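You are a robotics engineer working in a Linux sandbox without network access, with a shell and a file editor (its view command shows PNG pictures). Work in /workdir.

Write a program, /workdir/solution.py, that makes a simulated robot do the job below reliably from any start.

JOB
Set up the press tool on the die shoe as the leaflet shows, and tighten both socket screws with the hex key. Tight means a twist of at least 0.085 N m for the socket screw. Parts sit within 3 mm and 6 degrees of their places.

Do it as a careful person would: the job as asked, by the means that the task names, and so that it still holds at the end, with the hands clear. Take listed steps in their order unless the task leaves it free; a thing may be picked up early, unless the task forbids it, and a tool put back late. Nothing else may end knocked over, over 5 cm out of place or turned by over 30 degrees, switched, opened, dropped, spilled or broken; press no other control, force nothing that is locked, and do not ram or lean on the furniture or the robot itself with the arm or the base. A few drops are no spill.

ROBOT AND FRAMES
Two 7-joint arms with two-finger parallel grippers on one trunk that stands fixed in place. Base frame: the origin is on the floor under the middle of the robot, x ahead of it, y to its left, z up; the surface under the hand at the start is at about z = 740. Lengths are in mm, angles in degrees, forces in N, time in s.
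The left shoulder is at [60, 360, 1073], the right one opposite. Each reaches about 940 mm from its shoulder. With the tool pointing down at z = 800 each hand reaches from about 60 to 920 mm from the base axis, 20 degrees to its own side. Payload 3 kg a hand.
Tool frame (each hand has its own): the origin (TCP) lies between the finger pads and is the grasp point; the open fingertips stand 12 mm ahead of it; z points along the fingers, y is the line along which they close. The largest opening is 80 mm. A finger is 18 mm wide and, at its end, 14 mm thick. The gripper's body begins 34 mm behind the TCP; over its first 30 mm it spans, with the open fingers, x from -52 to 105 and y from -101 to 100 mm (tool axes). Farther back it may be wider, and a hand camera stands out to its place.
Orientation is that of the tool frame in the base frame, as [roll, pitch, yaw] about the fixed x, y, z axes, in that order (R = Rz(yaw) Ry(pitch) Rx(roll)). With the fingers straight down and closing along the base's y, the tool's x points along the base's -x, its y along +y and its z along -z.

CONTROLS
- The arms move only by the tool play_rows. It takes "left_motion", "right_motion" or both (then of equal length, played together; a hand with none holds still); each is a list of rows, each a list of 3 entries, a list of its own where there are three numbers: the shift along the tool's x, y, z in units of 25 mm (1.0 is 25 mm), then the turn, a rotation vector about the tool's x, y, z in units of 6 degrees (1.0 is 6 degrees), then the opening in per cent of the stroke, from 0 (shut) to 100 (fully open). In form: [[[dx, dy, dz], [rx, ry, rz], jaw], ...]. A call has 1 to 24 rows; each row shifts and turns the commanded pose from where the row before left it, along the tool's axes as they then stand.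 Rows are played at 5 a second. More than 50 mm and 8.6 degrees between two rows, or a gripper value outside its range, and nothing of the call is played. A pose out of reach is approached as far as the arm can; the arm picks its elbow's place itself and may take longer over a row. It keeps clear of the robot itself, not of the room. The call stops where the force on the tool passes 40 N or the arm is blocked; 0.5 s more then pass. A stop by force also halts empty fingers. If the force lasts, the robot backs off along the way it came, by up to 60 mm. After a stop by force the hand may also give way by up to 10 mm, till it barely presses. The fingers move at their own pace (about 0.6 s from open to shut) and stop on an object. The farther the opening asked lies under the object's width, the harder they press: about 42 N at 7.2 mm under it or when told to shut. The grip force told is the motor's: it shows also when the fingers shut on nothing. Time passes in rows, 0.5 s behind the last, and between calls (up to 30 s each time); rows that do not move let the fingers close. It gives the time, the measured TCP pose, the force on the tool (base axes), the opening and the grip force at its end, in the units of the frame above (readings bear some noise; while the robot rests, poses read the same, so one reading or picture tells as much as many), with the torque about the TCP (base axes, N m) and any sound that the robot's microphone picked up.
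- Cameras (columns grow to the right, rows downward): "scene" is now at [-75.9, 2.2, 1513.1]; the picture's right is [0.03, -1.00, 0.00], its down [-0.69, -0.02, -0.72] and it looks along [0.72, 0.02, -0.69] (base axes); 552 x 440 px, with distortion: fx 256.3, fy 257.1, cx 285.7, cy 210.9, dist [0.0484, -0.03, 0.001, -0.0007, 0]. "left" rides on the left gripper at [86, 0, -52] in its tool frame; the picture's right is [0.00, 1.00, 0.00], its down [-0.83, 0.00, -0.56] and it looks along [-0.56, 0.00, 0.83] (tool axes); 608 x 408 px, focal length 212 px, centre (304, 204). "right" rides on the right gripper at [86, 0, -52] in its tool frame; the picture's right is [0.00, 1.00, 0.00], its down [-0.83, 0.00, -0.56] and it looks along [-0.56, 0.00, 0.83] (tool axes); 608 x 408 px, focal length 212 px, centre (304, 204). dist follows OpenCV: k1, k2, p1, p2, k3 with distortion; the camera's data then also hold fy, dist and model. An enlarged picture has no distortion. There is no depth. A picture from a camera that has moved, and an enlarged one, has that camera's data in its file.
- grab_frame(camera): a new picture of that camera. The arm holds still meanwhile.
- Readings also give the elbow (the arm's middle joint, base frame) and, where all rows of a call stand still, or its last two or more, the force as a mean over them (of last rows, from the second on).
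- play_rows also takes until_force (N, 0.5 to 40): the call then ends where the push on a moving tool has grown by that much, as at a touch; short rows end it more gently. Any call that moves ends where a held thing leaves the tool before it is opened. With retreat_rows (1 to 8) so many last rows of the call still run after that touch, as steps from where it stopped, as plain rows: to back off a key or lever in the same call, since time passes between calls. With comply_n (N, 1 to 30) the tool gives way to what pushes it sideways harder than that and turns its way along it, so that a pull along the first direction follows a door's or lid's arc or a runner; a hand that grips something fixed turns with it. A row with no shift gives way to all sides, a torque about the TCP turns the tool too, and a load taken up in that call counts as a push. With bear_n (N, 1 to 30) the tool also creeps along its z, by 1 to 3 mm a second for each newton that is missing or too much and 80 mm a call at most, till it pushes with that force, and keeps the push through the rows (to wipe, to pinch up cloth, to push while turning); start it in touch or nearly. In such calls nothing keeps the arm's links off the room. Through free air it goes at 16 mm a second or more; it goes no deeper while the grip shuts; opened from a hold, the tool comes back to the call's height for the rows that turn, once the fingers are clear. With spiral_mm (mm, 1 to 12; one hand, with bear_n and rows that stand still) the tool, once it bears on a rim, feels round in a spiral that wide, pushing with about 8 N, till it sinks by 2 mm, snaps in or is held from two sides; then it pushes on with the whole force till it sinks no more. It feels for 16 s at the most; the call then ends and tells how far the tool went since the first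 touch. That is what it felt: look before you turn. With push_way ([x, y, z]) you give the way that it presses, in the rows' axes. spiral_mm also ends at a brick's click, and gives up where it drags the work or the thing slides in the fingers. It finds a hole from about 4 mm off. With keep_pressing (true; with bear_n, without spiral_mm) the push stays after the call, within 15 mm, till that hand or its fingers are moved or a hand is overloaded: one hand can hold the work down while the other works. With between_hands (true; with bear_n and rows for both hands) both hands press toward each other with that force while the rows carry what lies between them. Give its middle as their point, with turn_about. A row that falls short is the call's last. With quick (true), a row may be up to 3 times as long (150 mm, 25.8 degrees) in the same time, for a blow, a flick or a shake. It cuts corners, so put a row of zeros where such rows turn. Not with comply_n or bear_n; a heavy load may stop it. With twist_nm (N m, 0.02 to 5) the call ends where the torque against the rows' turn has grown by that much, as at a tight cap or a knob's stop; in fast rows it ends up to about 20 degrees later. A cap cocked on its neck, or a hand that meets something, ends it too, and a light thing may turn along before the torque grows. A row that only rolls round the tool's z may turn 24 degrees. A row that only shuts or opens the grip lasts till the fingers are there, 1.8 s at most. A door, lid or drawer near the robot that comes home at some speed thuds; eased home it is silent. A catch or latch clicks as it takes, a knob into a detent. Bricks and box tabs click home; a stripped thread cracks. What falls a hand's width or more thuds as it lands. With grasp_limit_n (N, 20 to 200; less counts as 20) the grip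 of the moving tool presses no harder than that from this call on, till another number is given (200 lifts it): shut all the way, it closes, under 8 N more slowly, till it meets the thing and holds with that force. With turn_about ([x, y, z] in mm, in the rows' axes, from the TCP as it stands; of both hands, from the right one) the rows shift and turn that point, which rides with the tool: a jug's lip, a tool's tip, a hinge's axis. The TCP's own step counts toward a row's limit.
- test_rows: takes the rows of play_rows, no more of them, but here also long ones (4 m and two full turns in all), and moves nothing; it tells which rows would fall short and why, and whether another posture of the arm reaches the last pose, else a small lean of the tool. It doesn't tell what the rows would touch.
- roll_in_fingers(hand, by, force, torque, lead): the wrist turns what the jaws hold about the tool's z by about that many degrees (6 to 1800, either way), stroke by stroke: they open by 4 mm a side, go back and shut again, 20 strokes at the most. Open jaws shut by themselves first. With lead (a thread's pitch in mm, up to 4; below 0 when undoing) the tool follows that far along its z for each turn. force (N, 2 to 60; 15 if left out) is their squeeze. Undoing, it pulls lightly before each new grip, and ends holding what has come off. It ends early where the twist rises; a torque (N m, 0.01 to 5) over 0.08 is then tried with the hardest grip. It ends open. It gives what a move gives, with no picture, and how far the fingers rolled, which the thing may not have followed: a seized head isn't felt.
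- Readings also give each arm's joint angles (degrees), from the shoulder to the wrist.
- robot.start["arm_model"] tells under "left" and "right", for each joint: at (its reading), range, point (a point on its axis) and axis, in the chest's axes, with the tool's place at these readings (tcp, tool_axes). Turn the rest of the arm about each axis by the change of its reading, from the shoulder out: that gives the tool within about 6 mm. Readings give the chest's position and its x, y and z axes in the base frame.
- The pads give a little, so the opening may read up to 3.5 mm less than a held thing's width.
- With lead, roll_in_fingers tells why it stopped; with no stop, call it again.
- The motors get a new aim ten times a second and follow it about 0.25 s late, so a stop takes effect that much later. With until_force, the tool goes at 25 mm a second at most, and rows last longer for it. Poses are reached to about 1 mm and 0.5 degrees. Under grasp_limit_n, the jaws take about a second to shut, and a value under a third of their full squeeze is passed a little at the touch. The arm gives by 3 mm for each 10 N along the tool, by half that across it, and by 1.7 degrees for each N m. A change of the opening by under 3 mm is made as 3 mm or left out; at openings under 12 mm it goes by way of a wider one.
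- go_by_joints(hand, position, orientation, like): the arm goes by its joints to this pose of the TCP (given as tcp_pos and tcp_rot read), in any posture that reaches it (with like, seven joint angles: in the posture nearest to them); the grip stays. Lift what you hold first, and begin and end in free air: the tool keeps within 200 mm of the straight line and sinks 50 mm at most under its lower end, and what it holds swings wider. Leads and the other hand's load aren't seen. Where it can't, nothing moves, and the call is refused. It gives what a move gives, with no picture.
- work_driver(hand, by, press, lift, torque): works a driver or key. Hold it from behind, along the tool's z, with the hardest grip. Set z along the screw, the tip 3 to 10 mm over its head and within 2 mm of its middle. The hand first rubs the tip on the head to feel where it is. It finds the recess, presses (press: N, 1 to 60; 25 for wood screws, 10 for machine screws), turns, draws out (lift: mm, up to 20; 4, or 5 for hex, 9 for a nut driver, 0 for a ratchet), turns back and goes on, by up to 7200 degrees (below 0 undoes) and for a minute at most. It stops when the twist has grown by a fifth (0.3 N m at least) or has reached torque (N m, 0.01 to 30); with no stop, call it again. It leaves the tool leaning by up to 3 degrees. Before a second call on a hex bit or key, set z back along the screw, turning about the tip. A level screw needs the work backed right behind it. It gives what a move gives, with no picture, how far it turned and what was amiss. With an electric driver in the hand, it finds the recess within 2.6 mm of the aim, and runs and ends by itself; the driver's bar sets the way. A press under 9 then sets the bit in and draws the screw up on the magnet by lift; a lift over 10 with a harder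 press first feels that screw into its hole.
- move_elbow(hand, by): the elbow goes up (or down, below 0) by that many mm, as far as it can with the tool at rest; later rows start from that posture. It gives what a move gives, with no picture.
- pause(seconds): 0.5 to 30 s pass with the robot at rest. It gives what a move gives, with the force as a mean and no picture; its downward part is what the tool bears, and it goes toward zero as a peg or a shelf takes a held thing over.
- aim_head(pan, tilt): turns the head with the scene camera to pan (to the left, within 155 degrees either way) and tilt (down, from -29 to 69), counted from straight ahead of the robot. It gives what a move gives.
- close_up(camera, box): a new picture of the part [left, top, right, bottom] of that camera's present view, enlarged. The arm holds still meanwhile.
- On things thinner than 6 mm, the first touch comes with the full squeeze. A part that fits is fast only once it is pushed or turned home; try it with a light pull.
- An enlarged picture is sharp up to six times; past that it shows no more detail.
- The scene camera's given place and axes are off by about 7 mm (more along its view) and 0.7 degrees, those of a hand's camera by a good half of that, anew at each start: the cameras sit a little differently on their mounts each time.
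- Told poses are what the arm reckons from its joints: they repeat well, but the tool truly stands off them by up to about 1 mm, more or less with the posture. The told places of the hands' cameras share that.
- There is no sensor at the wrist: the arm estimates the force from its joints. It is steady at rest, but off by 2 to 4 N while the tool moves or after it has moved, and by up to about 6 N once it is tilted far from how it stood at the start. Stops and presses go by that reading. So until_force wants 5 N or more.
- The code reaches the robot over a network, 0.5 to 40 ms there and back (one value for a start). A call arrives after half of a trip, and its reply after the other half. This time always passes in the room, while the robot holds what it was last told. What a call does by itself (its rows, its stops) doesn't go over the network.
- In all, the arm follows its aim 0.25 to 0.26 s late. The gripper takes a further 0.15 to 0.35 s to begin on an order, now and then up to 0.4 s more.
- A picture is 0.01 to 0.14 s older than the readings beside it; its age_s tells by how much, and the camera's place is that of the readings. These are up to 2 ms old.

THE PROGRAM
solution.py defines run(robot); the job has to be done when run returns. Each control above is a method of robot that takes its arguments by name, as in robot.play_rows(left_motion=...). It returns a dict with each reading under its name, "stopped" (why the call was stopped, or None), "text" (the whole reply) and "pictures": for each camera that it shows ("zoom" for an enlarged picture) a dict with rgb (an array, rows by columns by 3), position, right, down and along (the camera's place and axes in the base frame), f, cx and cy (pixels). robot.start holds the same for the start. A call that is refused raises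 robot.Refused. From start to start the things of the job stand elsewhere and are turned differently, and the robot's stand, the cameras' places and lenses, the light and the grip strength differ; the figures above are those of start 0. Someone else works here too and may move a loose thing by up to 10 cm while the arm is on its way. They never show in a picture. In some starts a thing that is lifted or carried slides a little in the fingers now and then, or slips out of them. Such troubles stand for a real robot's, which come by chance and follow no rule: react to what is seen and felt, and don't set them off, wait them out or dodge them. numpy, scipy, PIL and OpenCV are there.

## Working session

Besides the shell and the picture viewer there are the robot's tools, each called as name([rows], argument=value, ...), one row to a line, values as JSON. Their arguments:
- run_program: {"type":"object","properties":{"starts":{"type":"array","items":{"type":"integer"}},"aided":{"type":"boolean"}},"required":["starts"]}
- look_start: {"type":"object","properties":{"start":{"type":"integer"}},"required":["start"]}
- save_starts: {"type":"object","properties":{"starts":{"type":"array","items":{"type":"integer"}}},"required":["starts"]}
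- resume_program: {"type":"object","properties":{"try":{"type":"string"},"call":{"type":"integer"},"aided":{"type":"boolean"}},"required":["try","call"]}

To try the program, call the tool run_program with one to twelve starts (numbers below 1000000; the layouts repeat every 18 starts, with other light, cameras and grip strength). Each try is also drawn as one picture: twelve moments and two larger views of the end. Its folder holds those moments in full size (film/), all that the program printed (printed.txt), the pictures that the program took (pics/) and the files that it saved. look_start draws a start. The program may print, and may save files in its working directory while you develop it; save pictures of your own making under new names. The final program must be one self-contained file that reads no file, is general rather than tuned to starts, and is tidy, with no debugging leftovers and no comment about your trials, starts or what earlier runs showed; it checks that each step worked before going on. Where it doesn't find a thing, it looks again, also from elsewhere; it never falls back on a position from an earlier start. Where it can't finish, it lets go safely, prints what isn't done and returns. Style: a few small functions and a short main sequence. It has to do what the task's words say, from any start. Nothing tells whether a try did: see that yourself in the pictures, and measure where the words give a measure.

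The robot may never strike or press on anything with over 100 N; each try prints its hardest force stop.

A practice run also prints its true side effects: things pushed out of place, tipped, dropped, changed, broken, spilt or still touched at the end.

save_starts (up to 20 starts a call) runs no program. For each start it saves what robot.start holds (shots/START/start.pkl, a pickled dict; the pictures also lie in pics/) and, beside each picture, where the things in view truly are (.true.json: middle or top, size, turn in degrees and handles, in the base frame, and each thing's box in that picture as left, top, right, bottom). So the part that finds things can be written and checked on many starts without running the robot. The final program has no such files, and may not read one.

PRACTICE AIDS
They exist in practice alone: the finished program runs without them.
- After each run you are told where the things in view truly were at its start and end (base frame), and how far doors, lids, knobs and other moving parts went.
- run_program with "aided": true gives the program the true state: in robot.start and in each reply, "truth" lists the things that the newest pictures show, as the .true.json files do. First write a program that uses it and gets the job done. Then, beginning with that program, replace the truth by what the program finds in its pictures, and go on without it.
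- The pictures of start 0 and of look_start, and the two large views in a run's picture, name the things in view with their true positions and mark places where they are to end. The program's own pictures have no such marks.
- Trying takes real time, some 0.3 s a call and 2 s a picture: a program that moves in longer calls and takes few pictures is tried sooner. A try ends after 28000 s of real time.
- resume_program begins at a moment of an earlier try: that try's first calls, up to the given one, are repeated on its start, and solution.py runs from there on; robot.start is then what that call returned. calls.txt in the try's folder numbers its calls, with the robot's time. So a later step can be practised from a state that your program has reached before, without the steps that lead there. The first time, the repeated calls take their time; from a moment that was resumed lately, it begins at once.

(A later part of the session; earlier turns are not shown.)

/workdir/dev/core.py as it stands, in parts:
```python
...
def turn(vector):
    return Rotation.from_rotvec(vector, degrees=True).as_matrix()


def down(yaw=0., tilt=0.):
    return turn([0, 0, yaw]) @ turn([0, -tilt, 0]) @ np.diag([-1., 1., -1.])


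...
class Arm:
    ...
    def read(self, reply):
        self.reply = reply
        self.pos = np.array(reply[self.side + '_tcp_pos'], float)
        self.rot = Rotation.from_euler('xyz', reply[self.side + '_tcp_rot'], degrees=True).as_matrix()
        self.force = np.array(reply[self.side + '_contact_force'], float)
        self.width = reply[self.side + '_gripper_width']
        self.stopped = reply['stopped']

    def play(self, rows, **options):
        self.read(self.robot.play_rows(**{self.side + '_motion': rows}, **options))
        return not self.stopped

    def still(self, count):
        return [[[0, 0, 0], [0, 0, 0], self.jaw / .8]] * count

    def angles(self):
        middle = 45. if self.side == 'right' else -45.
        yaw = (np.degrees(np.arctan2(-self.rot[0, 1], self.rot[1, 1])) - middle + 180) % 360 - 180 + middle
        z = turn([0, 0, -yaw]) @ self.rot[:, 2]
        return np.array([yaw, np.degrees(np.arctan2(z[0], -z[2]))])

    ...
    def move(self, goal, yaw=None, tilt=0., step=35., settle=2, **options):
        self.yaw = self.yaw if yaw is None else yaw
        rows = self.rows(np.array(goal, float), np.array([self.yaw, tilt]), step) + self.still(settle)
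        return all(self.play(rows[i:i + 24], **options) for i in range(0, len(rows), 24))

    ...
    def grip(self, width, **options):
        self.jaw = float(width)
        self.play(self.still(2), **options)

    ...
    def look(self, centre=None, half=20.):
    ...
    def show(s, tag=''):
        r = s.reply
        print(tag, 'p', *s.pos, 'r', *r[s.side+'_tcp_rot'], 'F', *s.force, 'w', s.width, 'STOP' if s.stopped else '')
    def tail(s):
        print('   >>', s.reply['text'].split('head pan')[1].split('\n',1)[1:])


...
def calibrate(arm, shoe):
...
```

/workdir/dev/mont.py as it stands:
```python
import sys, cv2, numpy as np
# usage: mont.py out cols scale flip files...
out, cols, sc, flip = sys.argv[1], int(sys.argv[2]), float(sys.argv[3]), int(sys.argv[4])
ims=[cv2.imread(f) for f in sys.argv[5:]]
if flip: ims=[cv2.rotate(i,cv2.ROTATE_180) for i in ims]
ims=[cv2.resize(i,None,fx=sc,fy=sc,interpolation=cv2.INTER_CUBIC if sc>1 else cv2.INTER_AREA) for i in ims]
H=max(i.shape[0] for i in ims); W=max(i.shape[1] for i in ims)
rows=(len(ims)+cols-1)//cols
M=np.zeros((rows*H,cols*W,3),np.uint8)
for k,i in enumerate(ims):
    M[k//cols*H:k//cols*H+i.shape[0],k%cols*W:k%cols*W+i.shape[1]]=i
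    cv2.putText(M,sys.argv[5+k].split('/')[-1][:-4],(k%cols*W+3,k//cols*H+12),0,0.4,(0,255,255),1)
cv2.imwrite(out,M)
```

View /workdir/runs/016_start1/film.png

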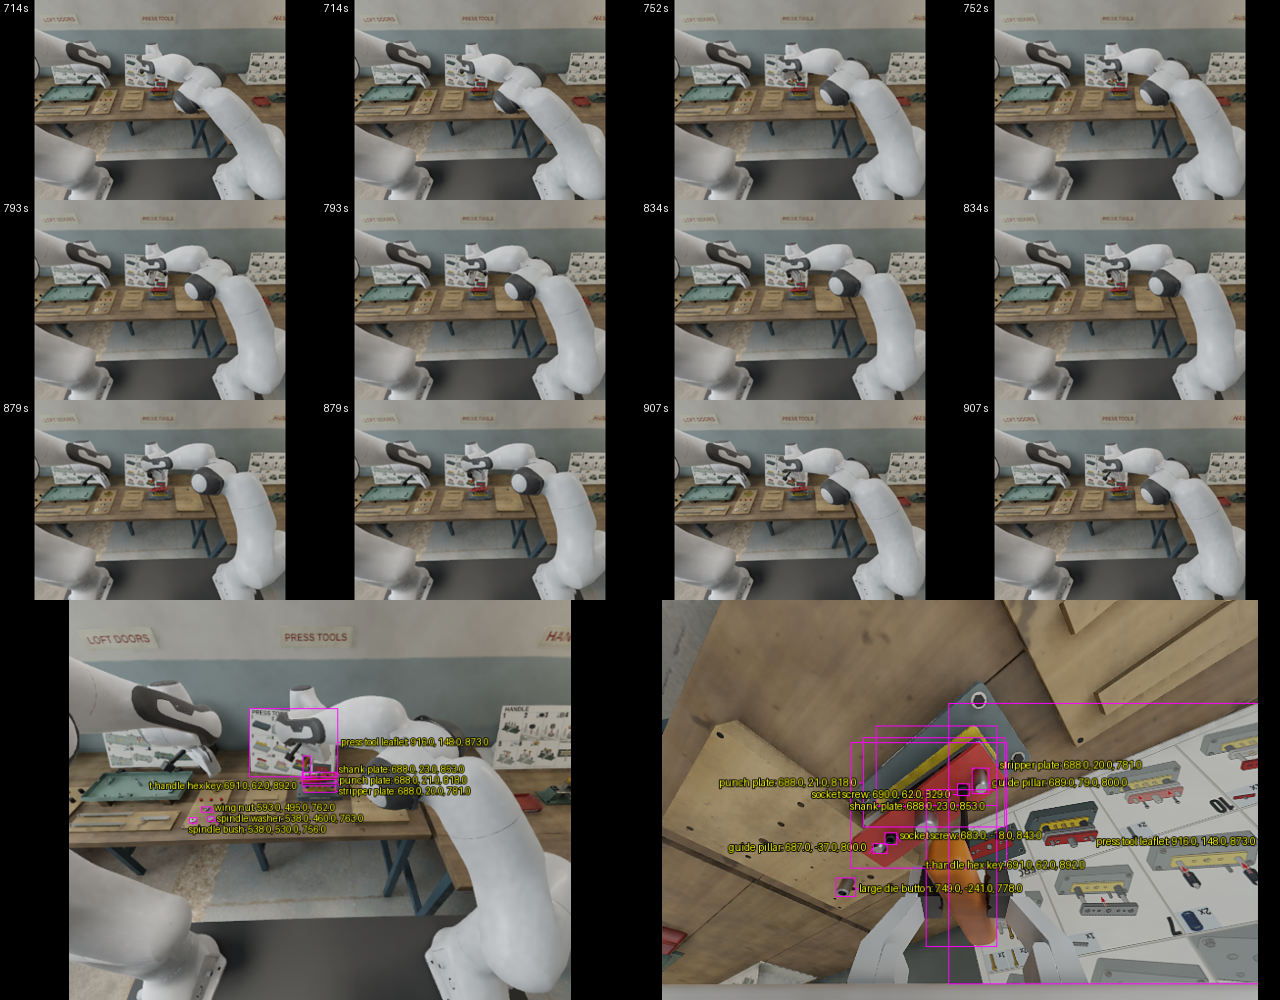

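```bash
cd /workdir; cat runs/015_start1/printed.txt | cut -c1-220; cat runs/014_start1/printed.txt | cut -c1-200 | head -60; tail -n 12 runs/012_start1/calls.txt | cut -c1-200; sed -n 355,362p runs/012_start1/calls.txt | cut -c1-200
```

```text
touch z 939.0 yaw 200.3 Tz 0.12 16.0 and): the force on the tool changed by as much as was a
more z 939.0 yaw 190.2 Tz 0.19 16.0 
more z 938.9 yaw 180.3 Tz 0.07 16.0 
more z 938.9 yaw 170.0 Tz 0.02 16.0 
more z 938.9 yaw 160.2 Tz 0.06 16.0 
more z 938.8 yaw 150.3 Tz 0.06 16.0 
more z 938.8 yaw 140.3 Tz 0.06 16.0 
more z 938.7 yaw 130.0 Tz 0.01 16.0 
more z 938.7 yaw 119.9 Tz -0.01 16.0 
more z 938.7 yaw 110.2 Tz 0.13 16.0 
more z 938.6 yaw 100.0 Tz 0.12 16.0 
more z 938.6 yaw 90.0 Tz 0.13 16.0 
more z 938.6 yaw 80.3 Tz 0.15 16.0 
more z 938.5 yaw 70.1 Tz 0.07 16.0 
more z 938.5 yaw 60.0 Tz 0.13 16.0 
more z 938.5 yaw 49.9 Tz 0.12 16.0 
more z 938.3 yaw 40.2 Tz 0.01 16.0 
more z 938.3 yaw 30.2 Tz -0.03 16.0 
more z 938.3 yaw 20.3 Tz 0.1 16.0 
more z 938.2 yaw 10.1 Tz 0.04 16.0 
more z 938.2 yaw -0.1 Tz 0.0 16.0 
more z 938.2 yaw -9.9 Tz 0.08 16.0 
more z 938.1 yaw -19.9 Tz 0.09 16.0 
more z 938.1 yaw -30.1 Tz 0.07 16.0 
more z 938.1 yaw -40.0 Tz 0.08 16.0 
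touch p 687.3 61.7 948.3 yaw 200.2 q7 -153.7 F 1.0 -0.5 1.6 Tz 0.19 16.0 and): the force on the tool changed by as much as was a
turn p 687.8 61.8 943.9 yaw -40.0 q7 72.8 F -0.4 -2.1 4.2 Tz 0.13 16.0 
touch p 688.2 60.8 943.8 yaw 199.9 q7 -153.9 F 1.9 -0.2 1.5 Tz 0.16 16.0 and): the force on the tool changed by as much as was a
turn p 687.5 60.9 943.1 yaw -40.1 q7 72.2 F -0.1 -1.6 5.0 Tz -0.01 16.0 
touch p 687.7 61.1 943.2 yaw 200.0 q7 -154.1 F 1.2 -0.5 0.5 Tz 0.25 16.0 and): the force on the tool changed by as much as was a
turn p 687.8 60.8 942.4 yaw -40.4 q7 72.2 F -0.2 -1.3 5.7 Tz 0.06 16.0 
touch p 687.6 61.4 942.5 yaw 199.8 q7 -154.0 F 2.0 -2.0 1.4 Tz 0.12 16.0 and): the force on the tool changed by as much as was a
turn p 688.1 61.5 941.7 yaw -40.6 q7 72.4 F -0.3 -1.7 3.5 Tz 0.06 16.0 
touch p 688.0 61.4 941.8 yaw 200.2 q7 -154.6 F 0.8 -0.5 0.3 Tz 0.18 16.0 and): the force on the tool changed by as much as was a
turn p 687.9 60.9 941.0 yaw -39.9 q7 71.7 F 1.4 -2.8 4.2 Tz 0.02 16.0 
touch p 687.2 61.6 941.4 yaw 199.8 q7 -154.1 F 1.0 -1.5 0.6 Tz 0.27 16.0 and): the force on the tool changed by as much as was a
turn p 687.9 61.4 940.4 yaw -40.2 q7 71.9 F -0.6 -1.0 4.0 Tz 0.09 16.0 
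touch p 687.8 61.4 940.4 yaw 200.6 q7 -155.0 F 0.4 -1.2 0.7 Tz 0.13 16.0 and): the force on the tool changed by as much as was a
turn p 687.5 61.6 939.7 yaw -39.6 q7 71.3 F -1.8 -2.6 5.8 Tz 0.11 16.0 
   >> []
more p 687.9 61.0 939.6 yaw -44.6 q7 75.9 F -0.7 -1.6 5.3 Tz 0.15 16.0 
more p 688.2 61.1 939.5 yaw -49.6 q7 80.5 F -0.6 -1.1 4.5 Tz 0.08 16.0 
more p 688.4 61.0 939.5 yaw -54.5 q7 85.1 F -0.1 -0.2 4.7 Tz 0.22 16.0 
more p 688.2 61.2 939.5 yaw -59.5 q7 89.9 F 0.4 -2.1 4.7 Tz 0.17 16.0 
more p 688.4 61.2 939.5 yaw -64.8 q7 94.8 F -0.5 -0.9 4.6 Tz 0.07 16.0 
more p 688.0 61.2 939.5 yaw -69.9 q7 99.7 F 0.7 -2.0 4.1 Tz 0.18 16.0 
more p 688.2 61.4 939.4 yaw -74.5 q7 104.0 F -0.1 -1.9 5.1 Tz 0.11 16.0 
more p 688.4 61.4 939.4 yaw -79.8 q7 109.1 F -1.2 -2.0 4.0 Tz 0.08 16.0 
more p 688.4 61.5 939.6 yaw -85.0 q7 113.9 F -0.7 -0.4 4.6 Tz 0.13 16.0 
more p 688.4 61.4 939.1 yaw -89.7 q7 118.3 F 1.0 -2.0 3.0 Tz 0.05 16.0 
more p 688.6 61.2 938.9 yaw -94.7 q7 119.9 F 0.3 -0.9 4.7 Tz 0.0 16.0 
more p 688.7 60.8 938.8 yaw -99.8 q7 119.9 F 2.1 -0.6 5.6 Tz 0.07 16.0 
350 564.8 s play_rows
351 566.4 s play_rows
352 566.4 s close_up
353 568.6 s play_rows
354 568.6 s close_up
355 569.9 s play_rows
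356 572.7 s play_rows
357 573.8 s play_rows
358 574.9 s play_rows
359 575.0 s close_up
360 634.1 s work_driver
361 634.2 s close_up
355 569.9 s play_rows
356 572.7 s play_rows
357 573.8 s play_rows
358 574.9 s play_rows
359 575.0 s close_up
360 634.1 s work_driver
361 634.2 s close_up
```

```bash
cd /workdir; cat > dev/t6.py <<'EOF'

def run(robot):
    L, R = Arm(robot,'left'), Arm(robot,'right')
    R.mount=np.array([89.326,-1.357,-53.06]); R.twist=turn([-0.2115,-0.2483,0.567]); S=np.array([688,20.1,768.]); S0=S.round()
    R.jaw=0
    def sh(t): print(t,'t',R.reply['t'],'p',*R.pos,'yaw %.1f'%R.angles()[0],'F',*R.force,'Tz',R.reply['right_ft_torque'][2],R.width,(R.stopped or '')[25:90])
    z=[949.,949.]; tight=[0,0]; yaws=[200.,200.]
    for k in range(30):
        i=int(np.argmax(z)) if not any(tight) else 1-i
        P=np.r_[S[:2]+[0,(41,-41)[i]],z[i]]
        R.move([*R.pos[:2],970],R.angles()[0],settle=0); R.move([*P[:2],970],yaws[i],settle=0); R.move(P+[0,0,7])
        R.move(P-[0,0,12],step=3,settle=0,until_force=5); sh('%d touch'%i)
        n=20 if z[i]>939.5 else 24
        ok=R.play([[[0,0,0],[0,0,(12 if n==20 else 5)/6],0]]*n,bear_n=5,twist_nm=.25); sh('%d turn '%i)
        z[i]=R.pos[2]; a=R.angles()[0]; yaws[i]=200-(200-a)%60
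        if not ok:
            tight[i]+=1; R.tail()
            R.read(robot.pause(seconds=1)); sh('   pause')
            R.play([[[0,0,0],[0,0,-1/6],0]]+R.still(2)); sh('   ease')
        if min(tight)>=2: break
    R.move([*R.pos[:2],990],R.angles()[0]); R.look(S+[0,0,70],[15,70,15])
    K=S0+[79,-333,74]
    R.move([*K[:2],990],0); R.move(K+[0,0,30]); R.move(K+[0,0,25]); R.look(K-[0,0,76],12)
    R.move(K,step=4,settle=0,until_force=6); sh('key back')
    R.grip(34); R.move(K+[0,0,80]); R.move(S+[-40,-30,200],0); R.look(S+[0,0,70],[15,70,15]); R.look()
EOF
cat dev/core.py dev/t6.py > solution.py
```

```text
(no output)
```

resume_program(try="012_start1", call=359)

```text
start 1: the program ran to its end; ended at 993 s after 176 calls; force stops 0; side effects: none; picture: runs/017_start1/film.png
truly, at the start (base frame, mm): large die button middle [703.0, -201.0, 778.0], turned -107.0 degrees; large punch middle [611.0, -258.0, 771.0], turned -90.0 degrees; small die button middle [659.0, -207.0, 778.0], turned 1.0 degrees; small punch middle [611.0, -148.0, 771.0], turned -90.0 degrees; small die button middle [520.0, -241.0, 778.0], turned -94.0 degrees; small punch middle [611.0, -203.0, 771.0], turned -90.0 degrees; guide pillar middle [767.0, -203.0, 800.0], turned -90.0 degrees; gauge pin middle [533.0, -313.0, 764.0], turned -90.0 degrees; die spring middle [543.0, -190.0, 781.0], turned -88.0 degrees; guide pillar middle [767.0, -258.0, 800.0], turned -90.0 degrees; gauge pin middle [611.0, -313.0, 764.0], turned -90.0 degrees; die spring middle [651.0, -282.0, 781.0], turned 3.0 degrees; stripper plate middle [653.0, 260.0, 764.0], turned -90.0 degrees; punch plate middle [568.0, 260.0, 767.0], turned -90.0 degrees; shank plate middle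 [738.0, 260.0, 778.0], turned -90.0 degrees; socket screw middle [689.0, -258.0, 766.0], turned -90.0 degrees
truly, at the end (base frame, mm): large die button middle [749.0, -241.0, 778.0], turned -171.0 degrees; large punch middle [688.0, 20.0, 806.0], turned -100.0 degrees; guide pillar middle [689.0, 78.0, 800.0], turned -92.0 degrees; die spring middle [689.0, 79.0, 798.0], turned -87.0 degrees; guide pillar middle [687.0, -38.0, 800.0], turned -92.0 degrees; die spring middle [687.0, -37.0, 798.0], turned 65.0 degrees; stripper plate middle [688.0, 20.0, 780.0], turned -91.0 degrees; punch plate middle [688.0, 20.0, 818.0], turned -91.0 degrees; shank plate middle [688.0, 20.0, 848.0], turned -91.0 degrees; socket screw middle [689.0, 61.0, 830.0], turned 115.0 degrees; socket screw middle [687.0, -21.0, 830.0], turned -178.0 degrees; spindle washer middle [538.0, 460.0, 763.0], turned -90.0 degrees; wing nut middle [593.0, 495.0, 762.0], turned -90.0 degrees; pin cap middle [648.0, 452.0, 758.0], turned -90.0 degrees; pin cap middle [648.0, 495.0, 758.0], turned -90.0 degrees; spindle bush middle [538.0, 530.0, 756.0], turned -90.0 degrees
16.0 
0 touch t 923.3 p 688.5 61.4 937.7 yaw 199.7 F 1.1 -0.7 0.5 Tz 0.16 16.0 and): the force on the tool changed by as much as was asked; the 
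0 turn  t 928.6 p 688.7 60.9 937.3 yaw 79.8 F -1.8 -0.2 4.3 Tz 0.1 16.0 
0 touch t 935.7 p 687.9 61.3 937.3 yaw 200.0 F 0.1 -1.0 0.0 Tz 0.14 16.0 and): the force on the tool changed by as much as was asked; the 
0 turn  t 940.7 p 688.9 60.7 937.0 yaw 114.5 F -0.8 0.0 0.7 Tz -0.03 16.0 hand): the torque grew by the amount asked; the commanded pose is
   >> ['stopped in row 19 (right hand): the torque grew by the amount asked; the commanded pose is now the measured one']
   pause t 942.2 p 688.9 60.7 936.9 yaw 114.6 F -0.6 0.0 0.1 Tz -0.05 16.0 
   ease t 943.4 p 688.9 60.6 936.9 yaw 115.6 F 0.1 -0.8 -0.3 Tz -0.06 16.0 
1 touch t 949.7 p 688.2 -20.4 937.4 yaw 199.3 F 0.2 -0.8 0.6 Tz 0.21 16.0 and): the force on the tool changed by as much as was asked; the 
1 turn  t 954.9 p 688.3 -20.8 937.3 yaw 120.0 F 0.1 -0.7 1.4 Tz 0.2 16.0 hand): the torque grew by the amount asked; the commanded pose is
   >> ['stopped in row 17 (right hand): the torque grew by the amount asked; the commanded pose is now the measured one']
   pause t 956.5 p 688.3 -20.9 937.3 yaw 120.0 F 0.1 -0.8 1.0 Tz 0.2 16.0 
   ease t 957.6 p 688.3 -20.8 937.3 yaw 120.9 F 0.2 -0.4 -0.1 Tz 0.25 16.0 
0 touch t 963.2 p 689.4 61.4 937.2 yaw 174.7 F 1.9 0.6 0.8 Tz 0.11 16.0 and): the force on the tool changed by as much as was asked; the 
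0 turn  t 964.2 p 689.0 61.5 937.1 yaw 170.1 F 0.4 -1.8 1.2 Tz 0.07 16.0 and): the torque grew by the amount asked; the commanded pose is 
   >> ['stopped in row 3 (right hand): the torque grew by the amount asked; the commanded pose is now the measured one']
   pause t 965.8 p 689.1 61.3 937.1 yaw 170.1 F 0.2 -1.5 0.5 Tz 0.07 16.0 
   ease t 966.9 p 689.2 61.3 937.1 yaw 171.1 F 0.9 -1.0 0.5 Tz -0.05 16.0 
1 touch t 971.4 p 688.1 -20.3 939.1 yaw 180.2 F 2.0 -1.5 0.6 Tz 0.18 16.0 and): the force on the tool changed by as much as was asked; the 
1 turn  t 972.3 p 687.8 -20.9 938.8 yaw 177.7 F 1.2 0.3 -0.6 Tz 0.09 16.0 and): the torque grew by the amount asked; the commanded pose is 
   >> ['stopped in row 2 (right hand): the torque grew by the amount asked; the commanded pose is now the measured one']
   pause t 973.9 p 687.8 -20.8 939.2 yaw 177.7 F 1.1 0.1 -0.7 Tz 0.09 16.0 
   ease t 975.0 p 687.8 -20.8 939.0 yaw 178.6 F 2.0 -0.5 -0.1 Tz 0.11 16.0 
key back t 987.5 p 766.9 -312.7 841.3 yaw -0.2 F 0.5 -0.9 0.1 Tz 0.11 16.0
```

```bash
cd /workdir; cat runs/017_start1/printed.txt | cut -c1-130; ls runs/017_start1/pics; python3 dev/mont.py /tmp/m.png 2 1 1 runs/017_start1/pics/*.png
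```

```text
0 touch t 585.2 p 688.7 60.8 946.8 yaw 200.1 F 0.7 0.5 -1.4 Tz 0.21 16.0 and): the force on the tool changed by as much as was ask
0 turn  t 589.7 p 687.8 61.3 943.9 yaw -40.1 F 0.0 -0.9 4.0 Tz 0.09 16.0 
1 touch t 602.7 p 688.2 -20.9 946.8 yaw 199.9 F 1.4 -1.8 0.0 Tz 0.2 16.0 and): the force on the tool changed by as much as was ask
1 turn  t 607.2 p 688.7 -21.2 943.9 yaw -39.9 F -1.5 1.0 2.8 Tz 0.17 16.0 
0 touch t 618.4 p 688.0 61.1 943.8 yaw 200.2 F 1.0 -1.7 0.0 Tz 0.11 16.0 and): the force on the tool changed by as much as was ask
0 turn  t 623.3 p 688.1 61.1 943.1 yaw -40.4 F -0.7 -2.7 5.1 Tz 0.03 16.0 
1 touch t 633.1 p 687.8 -21.0 943.8 yaw 140.3 F 0.4 -0.9 0.7 Tz 0.13 16.0 and): the force on the tool changed by as much as was as
1 turn  t 637.6 p 688.2 -20.9 943.1 yaw -99.8 F -0.6 -0.3 3.9 Tz 0.07 16.0 
0 touch t 650.1 p 688.0 61.4 943.2 yaw 199.9 F 0.3 0.7 0.3 Tz 0.12 16.0 and): the force on the tool changed by as much as was aske
0 turn  t 655.0 p 688.4 61.5 941.7 yaw -40.3 F 0.5 -0.3 2.1 Tz 0.16 16.0 
1 touch t 664.6 p 688.6 -21.2 946.3 yaw 140.4 F 1.5 0.7 -0.3 Tz 0.13 16.0 and): the force on the tool changed by as much as was as
1 turn  t 669.1 p 688.3 -20.6 941.8 yaw -99.9 F -1.2 -1.3 3.6 Tz 0.09 16.0 
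1 touch t 679.8 p 688.6 -21.6 945.7 yaw 140.6 F -0.3 -1.5 -0.3 Tz 0.13 16.0 and): the force on the tool changed by as much as was 
1 turn  t 685.1 p 687.9 -21.2 941.4 yaw -99.8 F -1.1 -1.7 3.9 Tz 0.12 16.0 
0 touch t 697.5 p 687.6 61.2 941.7 yaw 200.0 F 1.3 -0.8 1.1 Tz 0.23 16.0 and): the force on the tool changed by as much as was ask
0 turn  t 702.2 p 688.2 61.3 940.8 yaw -40.0 F -0.8 -3.6 5.4 Tz 0.09 16.0 
1 touch t 711.7 p 688.0 -20.5 941.2 yaw 140.1 F 0.2 -0.5 0.0 Tz 0.16 16.0 and): the force on the tool changed by as much as was as
1 turn  t 716.3 p 688.2 -21.3 940.8 yaw -100.1 F -1.0 -1.1 3.6 Tz 0.1 16.0 
0 touch t 728.6 p 687.8 61.6 940.8 yaw 200.3 F 1.1 -0.5 -0.1 Tz 0.14 16.0 and): the force on the tool changed by as much as was as
0 turn  t 733.2 p 688.0 60.9 940.2 yaw -40.1 F 0.9 -1.2 3.4 Tz 0.12 16.0 
1 touch t 744.1 p 687.9 -20.7 940.8 yaw 200.0 F 0.6 0.1 0.5 Tz 0.21 16.0 and): the force on the tool changed by as much as was ask
1 turn  t 748.6 p 688.5 -21.2 939.9 yaw -40.5 F -1.3 -0.3 4.6 Tz 0.1 16.0 
0 touch t 759.6 p 687.8 61.5 940.1 yaw 200.1 F 0.9 -1.3 0.3 Tz 0.11 16.0 and): the force on the tool changed by as much as was ask
0 turn  t 764.6 p 688.5 61.1 939.7 yaw -40.1 F -1.4 -1.0 4.0 Tz 0.18 16.0 
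1 touch t 775.4 p 688.4 -21.7 943.5 yaw 199.4 F -0.3 -1.0 -1.2 Tz 0.17 16.0 and): the force on the tool changed by as much as was 
1 turn  t 779.9 p 688.1 -21.3 939.5 yaw -40.9 F -0.5 0.8 4.9 Tz 0.07 16.0 
0 touch t 791.0 p 687.9 61.3 939.5 yaw 200.1 F 1.0 0.3 1.2 Tz 0.15 16.0 and): the force on the tool changed by as much as was aske
0 turn  t 795.5 p 688.3 60.8 938.8 yaw -40.3 F -0.9 -0.3 3.8 Tz 0.1 16.0 
1 touch t 806.5 p 687.3 -20.4 939.6 yaw 199.3 F 0.7 -2.2 1.4 Tz 0.22 16.0 and): the force on the tool changed by as much as was as
1 turn  t 811.8 p 688.0 -20.4 939.1 yaw 79.4 F 0.7 -2.3 4.7 Tz 0.07 16.0 
1 touch t 819.1 p 687.4 -20.7 939.3 yaw 199.5 F 1.1 -1.9 1.9 Tz 0.07 16.0 and): the force on the tool changed by as much as was as
1 turn  t 824.8 p 688.2 -20.9 939.1 yaw 79.6 F -0.2 -1.0 4.5 Tz 0.13 16.0 
1 touch t 832.1 p 687.9 -20.5 939.0 yaw 199.8 F 0.7 1.1 0.3 Tz 0.09 16.0 and): the force on the tool changed by as much as was ask
1 turn  t 838.3 p 688.2 -21.0 938.5 yaw 79.5 F 0.0 -1.5 4.4 Tz 0.2 16.0 
0 touch t 845.6 p 687.8 61.5 938.9 yaw 199.8 F 0.3 -1.0 0.2 Tz 0.16 16.0 and): the force on the tool changed by as much as was ask
0 turn  t 851.0 p 688.1 61.1 938.5 yaw 79.8 F -0.3 -2.3 5.2 Tz 0.06 16.0 
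0 touch t 858.4 p 687.6 61.3 938.4 yaw 199.7 F -0.2 0.7 0.1 Tz 0.2 16.0 and): the force on the tool changed by as much as was aske
0 turn  t 863.7 p 688.6 61.4 938.0 yaw 79.8 F -0.1 -1.0 2.7 Tz 0.15 16.0 
1 touch t 871.0 p 687.9 -20.5 938.5 yaw 199.8 F 1.3 -0.5 0.2 Tz 0.16 16.0 and): the force on the tool changed by as much as was as
1 turn  t 876.5 p 688.3 -21.2 938.0 yaw 79.2 F -2.0 -2.3 5.0 Tz 0.15 16.0 
0 touch t 884.0 p 688.6 61.5 937.9 yaw 199.9 F 0.0 -0.1 1.3 Tz 0.07 16.0 and): the force on the tool changed by as much as was ask
0 turn  t 889.4 p 688.5 61.3 937.6 yaw 79.6 F -0.3 -3.4 3.6 Tz 0.03 16.0 
1 touch t 896.5 p 687.9 -20.3 938.1 yaw 199.4 F 2.0 0.2 0.7 Tz 0.07 16.0 and): the force on the tool changed by as much as was ask
1 turn  t 903.0 p 687.8 -20.7 937.7 yaw 79.1 F -0.2 -3.8 7.2 Tz 0.1 16.0 
1 touch t 910.4 p 688.1 -20.8 937.5 yaw 199.2 F -0.2 -2.0 0.8 Tz 0.25 16.0 and): the force on the tool changed by as much as was a
1 turn  t 915.8 p 688.3 -21.3 937.3 yaw 79.1 F -0.3 -2.8 3.3 Tz 0.02 16.0 
0 touch t 923.3 p 688.5 61.4 937.7 yaw 199.7 F 1.1 -0.7 0.5 Tz 0.16 16.0 and): the force on the tool changed by as much as was ask
0 turn  t 928.6 p 688.7 60.9 937.3 yaw 79.8 F -1.8 -0.2 4.3 Tz 0.1 16.0 
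0 touch t 935.7 p 687.9 61.3 937.3 yaw 200.0 F 0.1 -1.0 0.0 Tz 0.14 16.0 and): the force on the tool changed by as much as was ask
0 turn  t 940.7 p 688.9 60.7 937.0 yaw 114.5 F -0.8 0.0 0.7 Tz -0.03 16.0 hand): the torque grew by the amount asked; the commande
   >> ['stopped in row 19 (right hand): the torque grew by the amount asked; the commanded pose is now the measured one']
   pause t 942.2 p 688.9 60.7 936.9 yaw 114.6 F -0.6 0.0 0.1 Tz -0.05 16.0 
   ease t 943.4 p 688.9 60.6 936.9 yaw 115.6 F 0.1 -0.8 -0.3 Tz -0.06 16.0 
1 touch t 949.7 p 688.2 -20.4 937.4 yaw 199.3 F 0.2 -0.8 0.6 Tz 0.21 16.0 and): the force on the tool changed by as much as was as
1 turn  t 954.9 p 688.3 -20.8 937.3 yaw 120.0 F 0.1 -0.7 1.4 Tz 0.2 16.0 hand): the torque grew by the amount asked; the commanded
   >> ['stopped in row 17 (right hand): the torque grew by the amount asked; the commanded pose is now the measured one']
   pause t 956.5 p 688.3 -20.9 937.3 yaw 120.0 F 0.1 -0.8 1.0 Tz 0.2 16.0 
   ease t 957.6 p 688.3 -20.8 937.3 yaw 120.9 F 0.2 -0.4 -0.1 Tz 0.25 16.0 
0 touch t 963.2 p 689.4 61.4 937.2 yaw 174.7 F 1.9 0.6 0.8 Tz 0.11 16.0 and): the force on the tool changed by as much as was aske
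0 turn  t 964.2 p 689.0 61.5 937.1 yaw 170.1 F 0.4 -1.8 1.2 Tz 0.07 16.0 and): the torque grew by the amount asked; the commanded 
   >> ['stopped in row 3 (right hand): the torque grew by the amount asked; the commanded pose is now the measured one']
   pause t 965.8 p 689.1 61.3 937.1 yaw 170.1 F 0.2 -1.5 0.5 Tz 0.07 16.0 
   ease t 966.9 p 689.2 61.3 937.1 yaw 171.1 F 0.9 -1.0 0.5 Tz -0.05 16.0 
1 touch t 971.4 p 688.1 -20.3 939.1 yaw 180.2 F 2.0 -1.5 0.6 Tz 0.18 16.0 and): the force on the tool changed by as much as was as
1 turn  t 972.3 p 687.8 -20.9 938.8 yaw 177.7 F 1.2 0.3 -0.6 Tz 0.09 16.0 and): the torque grew by the amount asked; the commanded
   >> ['stopped in row 2 (right hand): the torque grew by the amount asked; the commanded pose is now the measured one']
   pause t 973.9 p 687.8 -20.8 939.2 yaw 177.7 F 1.1 0.1 -0.7 Tz 0.09 16.0 
   ease t 975.0 p 687.8 -20.8 939.0 yaw 178.6 F 2.0 -0.5 -0.1 Tz 0.11 16.0 
key back t 987.5 p 766.9 -312.7 841.3 yaw -0.2 F 0.5 -0.9 0.1 Tz 0.11 16.0 
413_zoom.json
413_zoom.png
587_zoom.json
587_zoom.png
593_zoom.json
593_zoom.png
598_zoom.json
598_zoom.png
599_right.json
599_right.png
```

View /tmp/m.png

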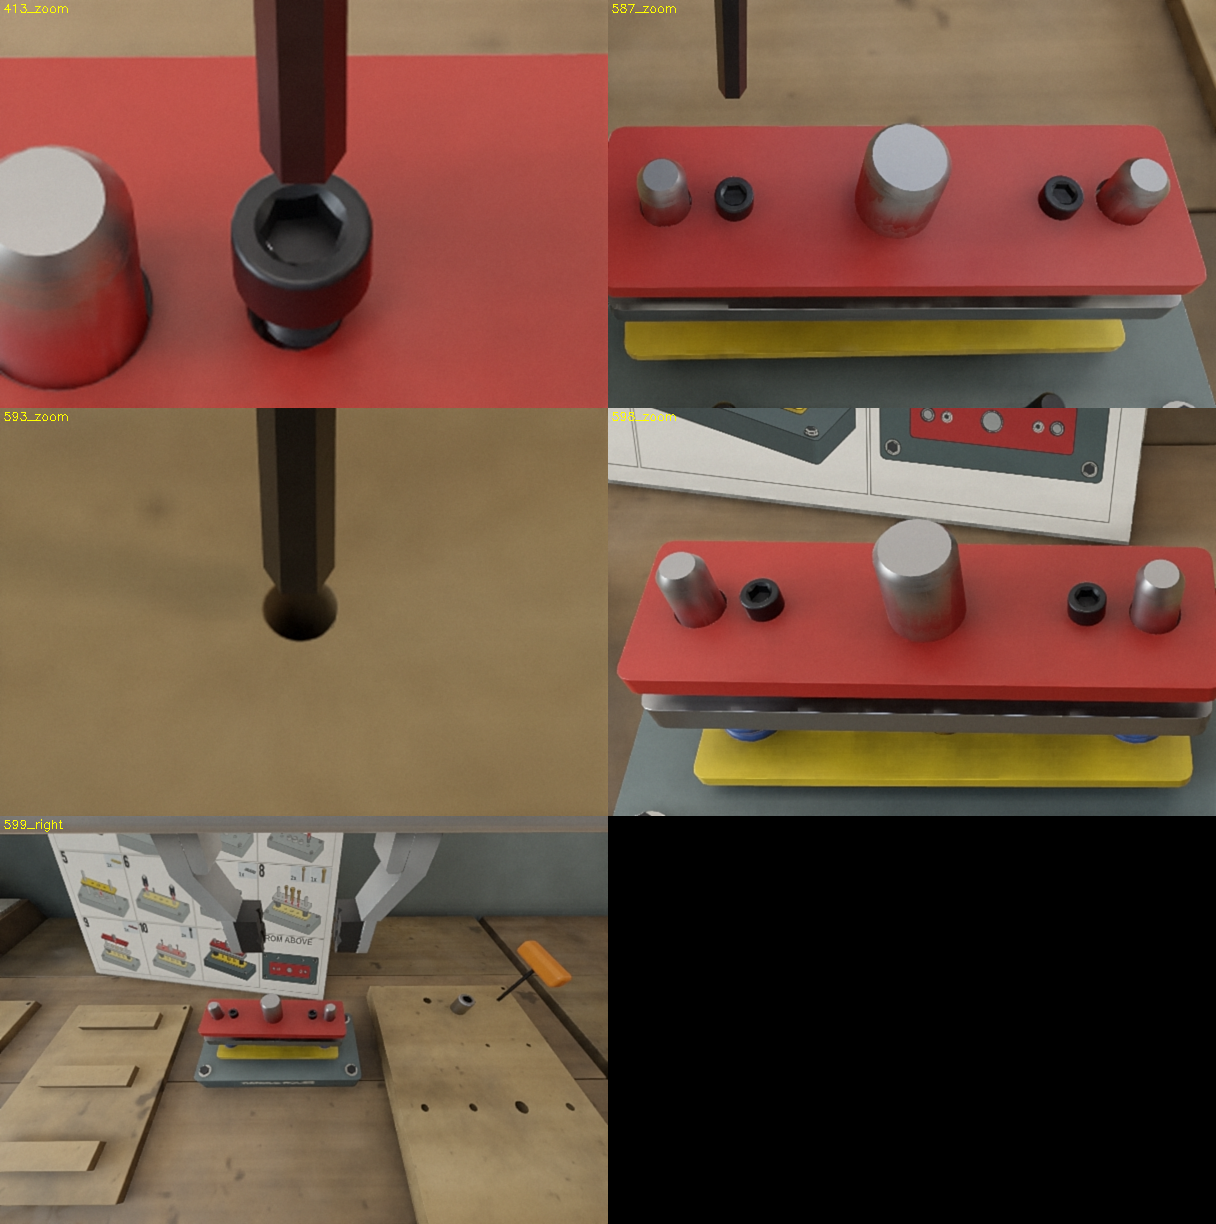

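```bash
cd /workdir; grep -n "96[0-9]\.\|97[0-9]\." runs/017_start1/calls.txt; cat > dev/t7.py <<'EOF'

def run(robot):
    L, R = Arm(robot,'left'), Arm(robot,'right')
    R.mount=np.array([89.326,-1.357,-53.06]); R.twist=turn([-0.2115,-0.2483,0.567]); S=np.array([688,20.1,768.]); S0=S.round()
    R.jaw=0
    def sh(t): print(t,'z',R.pos[2],'yaw %.1f'%R.angles()[0],'Fz',R.force[2],'Tz',R.reply['right_ft_torque'][2],R.width,(R.stopped or '')[25:60], 'SOUND' if 'crack' in R.reply['text'] else '')
    for k in range(30):
        R.play([[[0,0,0],[0,0,2/6],0]]+R.still(4),bear_n=5); sh(k)
        if R.width>18.5: break
EOF
cat dev/core.py dev/t7.py > solution.py
```

```text
510:510 960.5 s play_rows
511:511 961.6 s play_rows
512:512 963.2 s play_rows
513:513 964.2 s play_rows
514:514 965.8 s pause
515:515 966.9 s play_rows
516:516 967.8 s play_rows
517:517 968.9 s play_rows
518:518 970.0 s play_rows
519:519 971.4 s play_rows
520:520 972.3 s play_rows
521:521 973.9 s pause
522:522 975.0 s play_rows
523:523 976.3 s play_rows
524:524 976.4 s close_up
```

resume_program(try="017_start1", call=512)

```text
start 1: the program ran to its end; ended at 1009 s after 30 calls; force stops 0; side effects: die key is still touched; picture: runs/018_start1/film.png
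truly, at the start (base frame, mm): large die button middle [703.0, -201.0, 778.0], turned -107.0 degrees; large punch middle [611.0, -258.0, 771.0], turned -90.0 degrees; small die button middle [659.0, -207.0, 778.0], turned 1.0 degrees; small punch middle [611.0, -148.0, 771.0], turned -90.0 degrees; small die button middle [520.0, -241.0, 778.0], turned -94.0 degrees; small punch middle [611.0, -203.0, 771.0], turned -90.0 degrees; guide pillar middle [767.0, -203.0, 800.0], turned -90.0 degrees; gauge pin middle [533.0, -313.0, 764.0], turned -90.0 degrees; die spring middle [543.0, -190.0, 781.0], turned -88.0 degrees; guide pillar middle [767.0, -258.0, 800.0], turned -90.0 degrees; gauge pin middle [611.0, -313.0, 764.0], turned -90.0 degrees; die spring middle [651.0, -282.0, 781.0], turned 3.0 degrees; stripper plate middle [653.0, 260.0, 764.0], turned -90.0 degrees; punch plate middle [568.0, 260.0, 767.0], turned -90.0 degrees; shank plate middle [738.0, 260.0, 778.0], turned -90.0 degrees; socket screw middle [689.0, -258.0, 766.0], turned -90.0 degrees
truly, at the end (base frame, mm): large die button middle [749.0, -241.0, 778.0], turned -171.0 degrees; guide pillar middle [688.0, 78.0, 800.0], turned -102.0 degrees; gauge pin middle [728.0, -25.0, 773.0], turned -89.0 degrees; guide pillar middle [687.0, -38.0, 800.0], turned -102.0 degrees; gauge pin middle [728.0, 65.0, 773.0], turned -83.0 degrees; stripper plate middle [688.0, 20.0, 781.0], turned -91.0 degrees; punch plate middle [687.0, 20.0, 818.0], turned -92.0 degrees; shank plate middle [687.0, 20.0, 848.0], turned -91.0 degrees; socket screw middle [689.0, 61.0, 830.0], turned 70.0 degrees; socket screw middle [686.0, -21.0, 830.0], turned -173.0 degrees; t-handle hex key middle [689.0, 62.0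, 893.0], turned 122.0 degrees; spindle washer middle [538.0, 460.0, 763.0], turned -90.0 degrees; wing nut middle [593.0, 495.0, 762.0], turned -90.0 degrees; pin cap middle [648.0, 452.0, 758.0], turned -90.0 degrees; press tool leaflet middle [916.0, 148.0, 873.0], turned -99.0 degrees; pin cap middle [648.0, 495.0, 758.0], turned -90.0 degrees
0 z 937.1 yaw 172.7 Fz 4.9 Tz 0.23 16.0  
1 z 937.1 yaw 171.3 Fz 5.1 Tz 0.49 16.0  
2 z 937.0 yaw 169.7 Fz 5.6 Tz 0.59 16.0  
3 z 937.0 yaw 167.7 Fz 4.9 Tz 0.62 16.0  
4 z 937.0 yaw 165.8 Fz 6.1 Tz 0.49 16.0  
5 z 937.0 yaw 164.0 Fz 4.6 Tz 0.45 16.0  
6 z 937.0 yaw 161.9 Fz 6.0 Tz 0.57 16.2  
7 z 937.0 yaw 160.0 Fz 6.0 Tz 0.57 16.2  
8 z 937.0 yaw 157.7 Fz 4.5 Tz 0.55 16.2  
9 z 937.0 yaw 155.8 Fz 4.7 Tz 0.53 16.2  
10 z 937.0 yaw 153.9 Fz 4.8 Tz 0.54 16.2  
11 z 937.0 yaw 151.9 Fz 4.3 Tz 0.7 16.2  
12 z 937.0 yaw 149.8 Fz 3.7 Tz 0.69 16.2  
13 z 936.9 yaw 148.0 Fz 4.9 Tz 0.66 16.2  
14 z 936.9 yaw 145.9 Fz 5.9 Tz 0.62 16.2  
15 z 936.9 yaw 143.9 Fz 3.9 Tz 0.63 16.2  
16 z 936.9 yaw 142.0 Fz 4.9 Tz 0.68 16.2  
17 z 936.9 yaw 139.9 Fz 5.7 Tz 0.62 16.5  
18 z 936.9 yaw 137.9 Fz 4.5 Tz 0.62 16.5  
19 z 936.9 yaw 135.9 Fz 6.0 Tz 0.7 16.5  
20 z 936.9 yaw 134.0 Fz 4.2 Tz 0.84 16.5  
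21 z 936.8 yaw 132.0 Fz 3.3 Tz 0.74 16.5  
22 z 936.8 yaw 129.9 Fz 3.5 Tz 0.69 16.5  
23 z 936.8 yaw 127.9 Fz 5.5 Tz 0.68 16.8  
24 z 936.8 yaw 126.0 Fz 3.7 Tz 0.6 16.8  
25 z 936.8 yaw 124.0 Fz 6.2 Tz 0.73 16.8  
26 z 936.7 yaw 122.2 Fz 5.0 Tz 0.68 16.8  
27 z 936.7 yaw 120.3 Fz 4.9 Tz 0.67 17.1  
28 z 936.7 yaw 118.0 Fz 3.6 Tz 0.77 17.1  
29 z 936.6 yaw 116.2 Fz 5.4 Tz 0.74 17.4
```

```bash
cd /workdir
cat > dev/t8.py <<'EOF'

def run(robot):
    L, R = Arm(robot,'left'), Arm(robot,'right')
    T={}
    for t in robot.start['truth']: T.setdefault(t['name'],[]).append(t)
    for k,off in (('stripper plate',[35,-240]),('shank plate',[-50,-240]),('large punch',[77,278])):
        if k in T: S0=np.r_[np.array(T[k][0]['centre'][:2])+off,768.]; break
    D={'S0':S0}; seen={}
    def grab(arm,*a):
        v=arm.look(*a)
        return dict(rgb=v.rgb,pos=v.pos,axes=v.axes,f=v.f,centre=v.centre)
    L.move([500, 420, 1050], 0)
    R.move([540,0,1050],0); D['first']=[grab(R)]
    D['S']=S=calibrate(R,S0)
    C=S+[-38,-235,0]; D['board']=[]
    for yaw in (180,90,0,-90):
        R.move(C+turn([0,0,yaw])@[-25,0,200],yaw); R.show('b'); D['board'].append(grab(R,C,[165,130,0]))
    R.move([500,-420,1050],0)
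    L.move(S+[0,0,200],0); D['SL']=calibrate(L,S0)
    C=S+[-35,240,0]; D['plates']=[]
    for yaw in (90,0,-90):
        L.move(C+turn([0,0,yaw])@[-25,0,200],yaw); L.show('p'); D['plates'].append(grab(L,C,[165,130,0]))
    D['truth']=robot.start['truth']
    pickle.dump(D,open('survey.pkl','wb'))
EOF
cat dev/core.py dev/t8.py > solution.py
```

```text
(no output)
```

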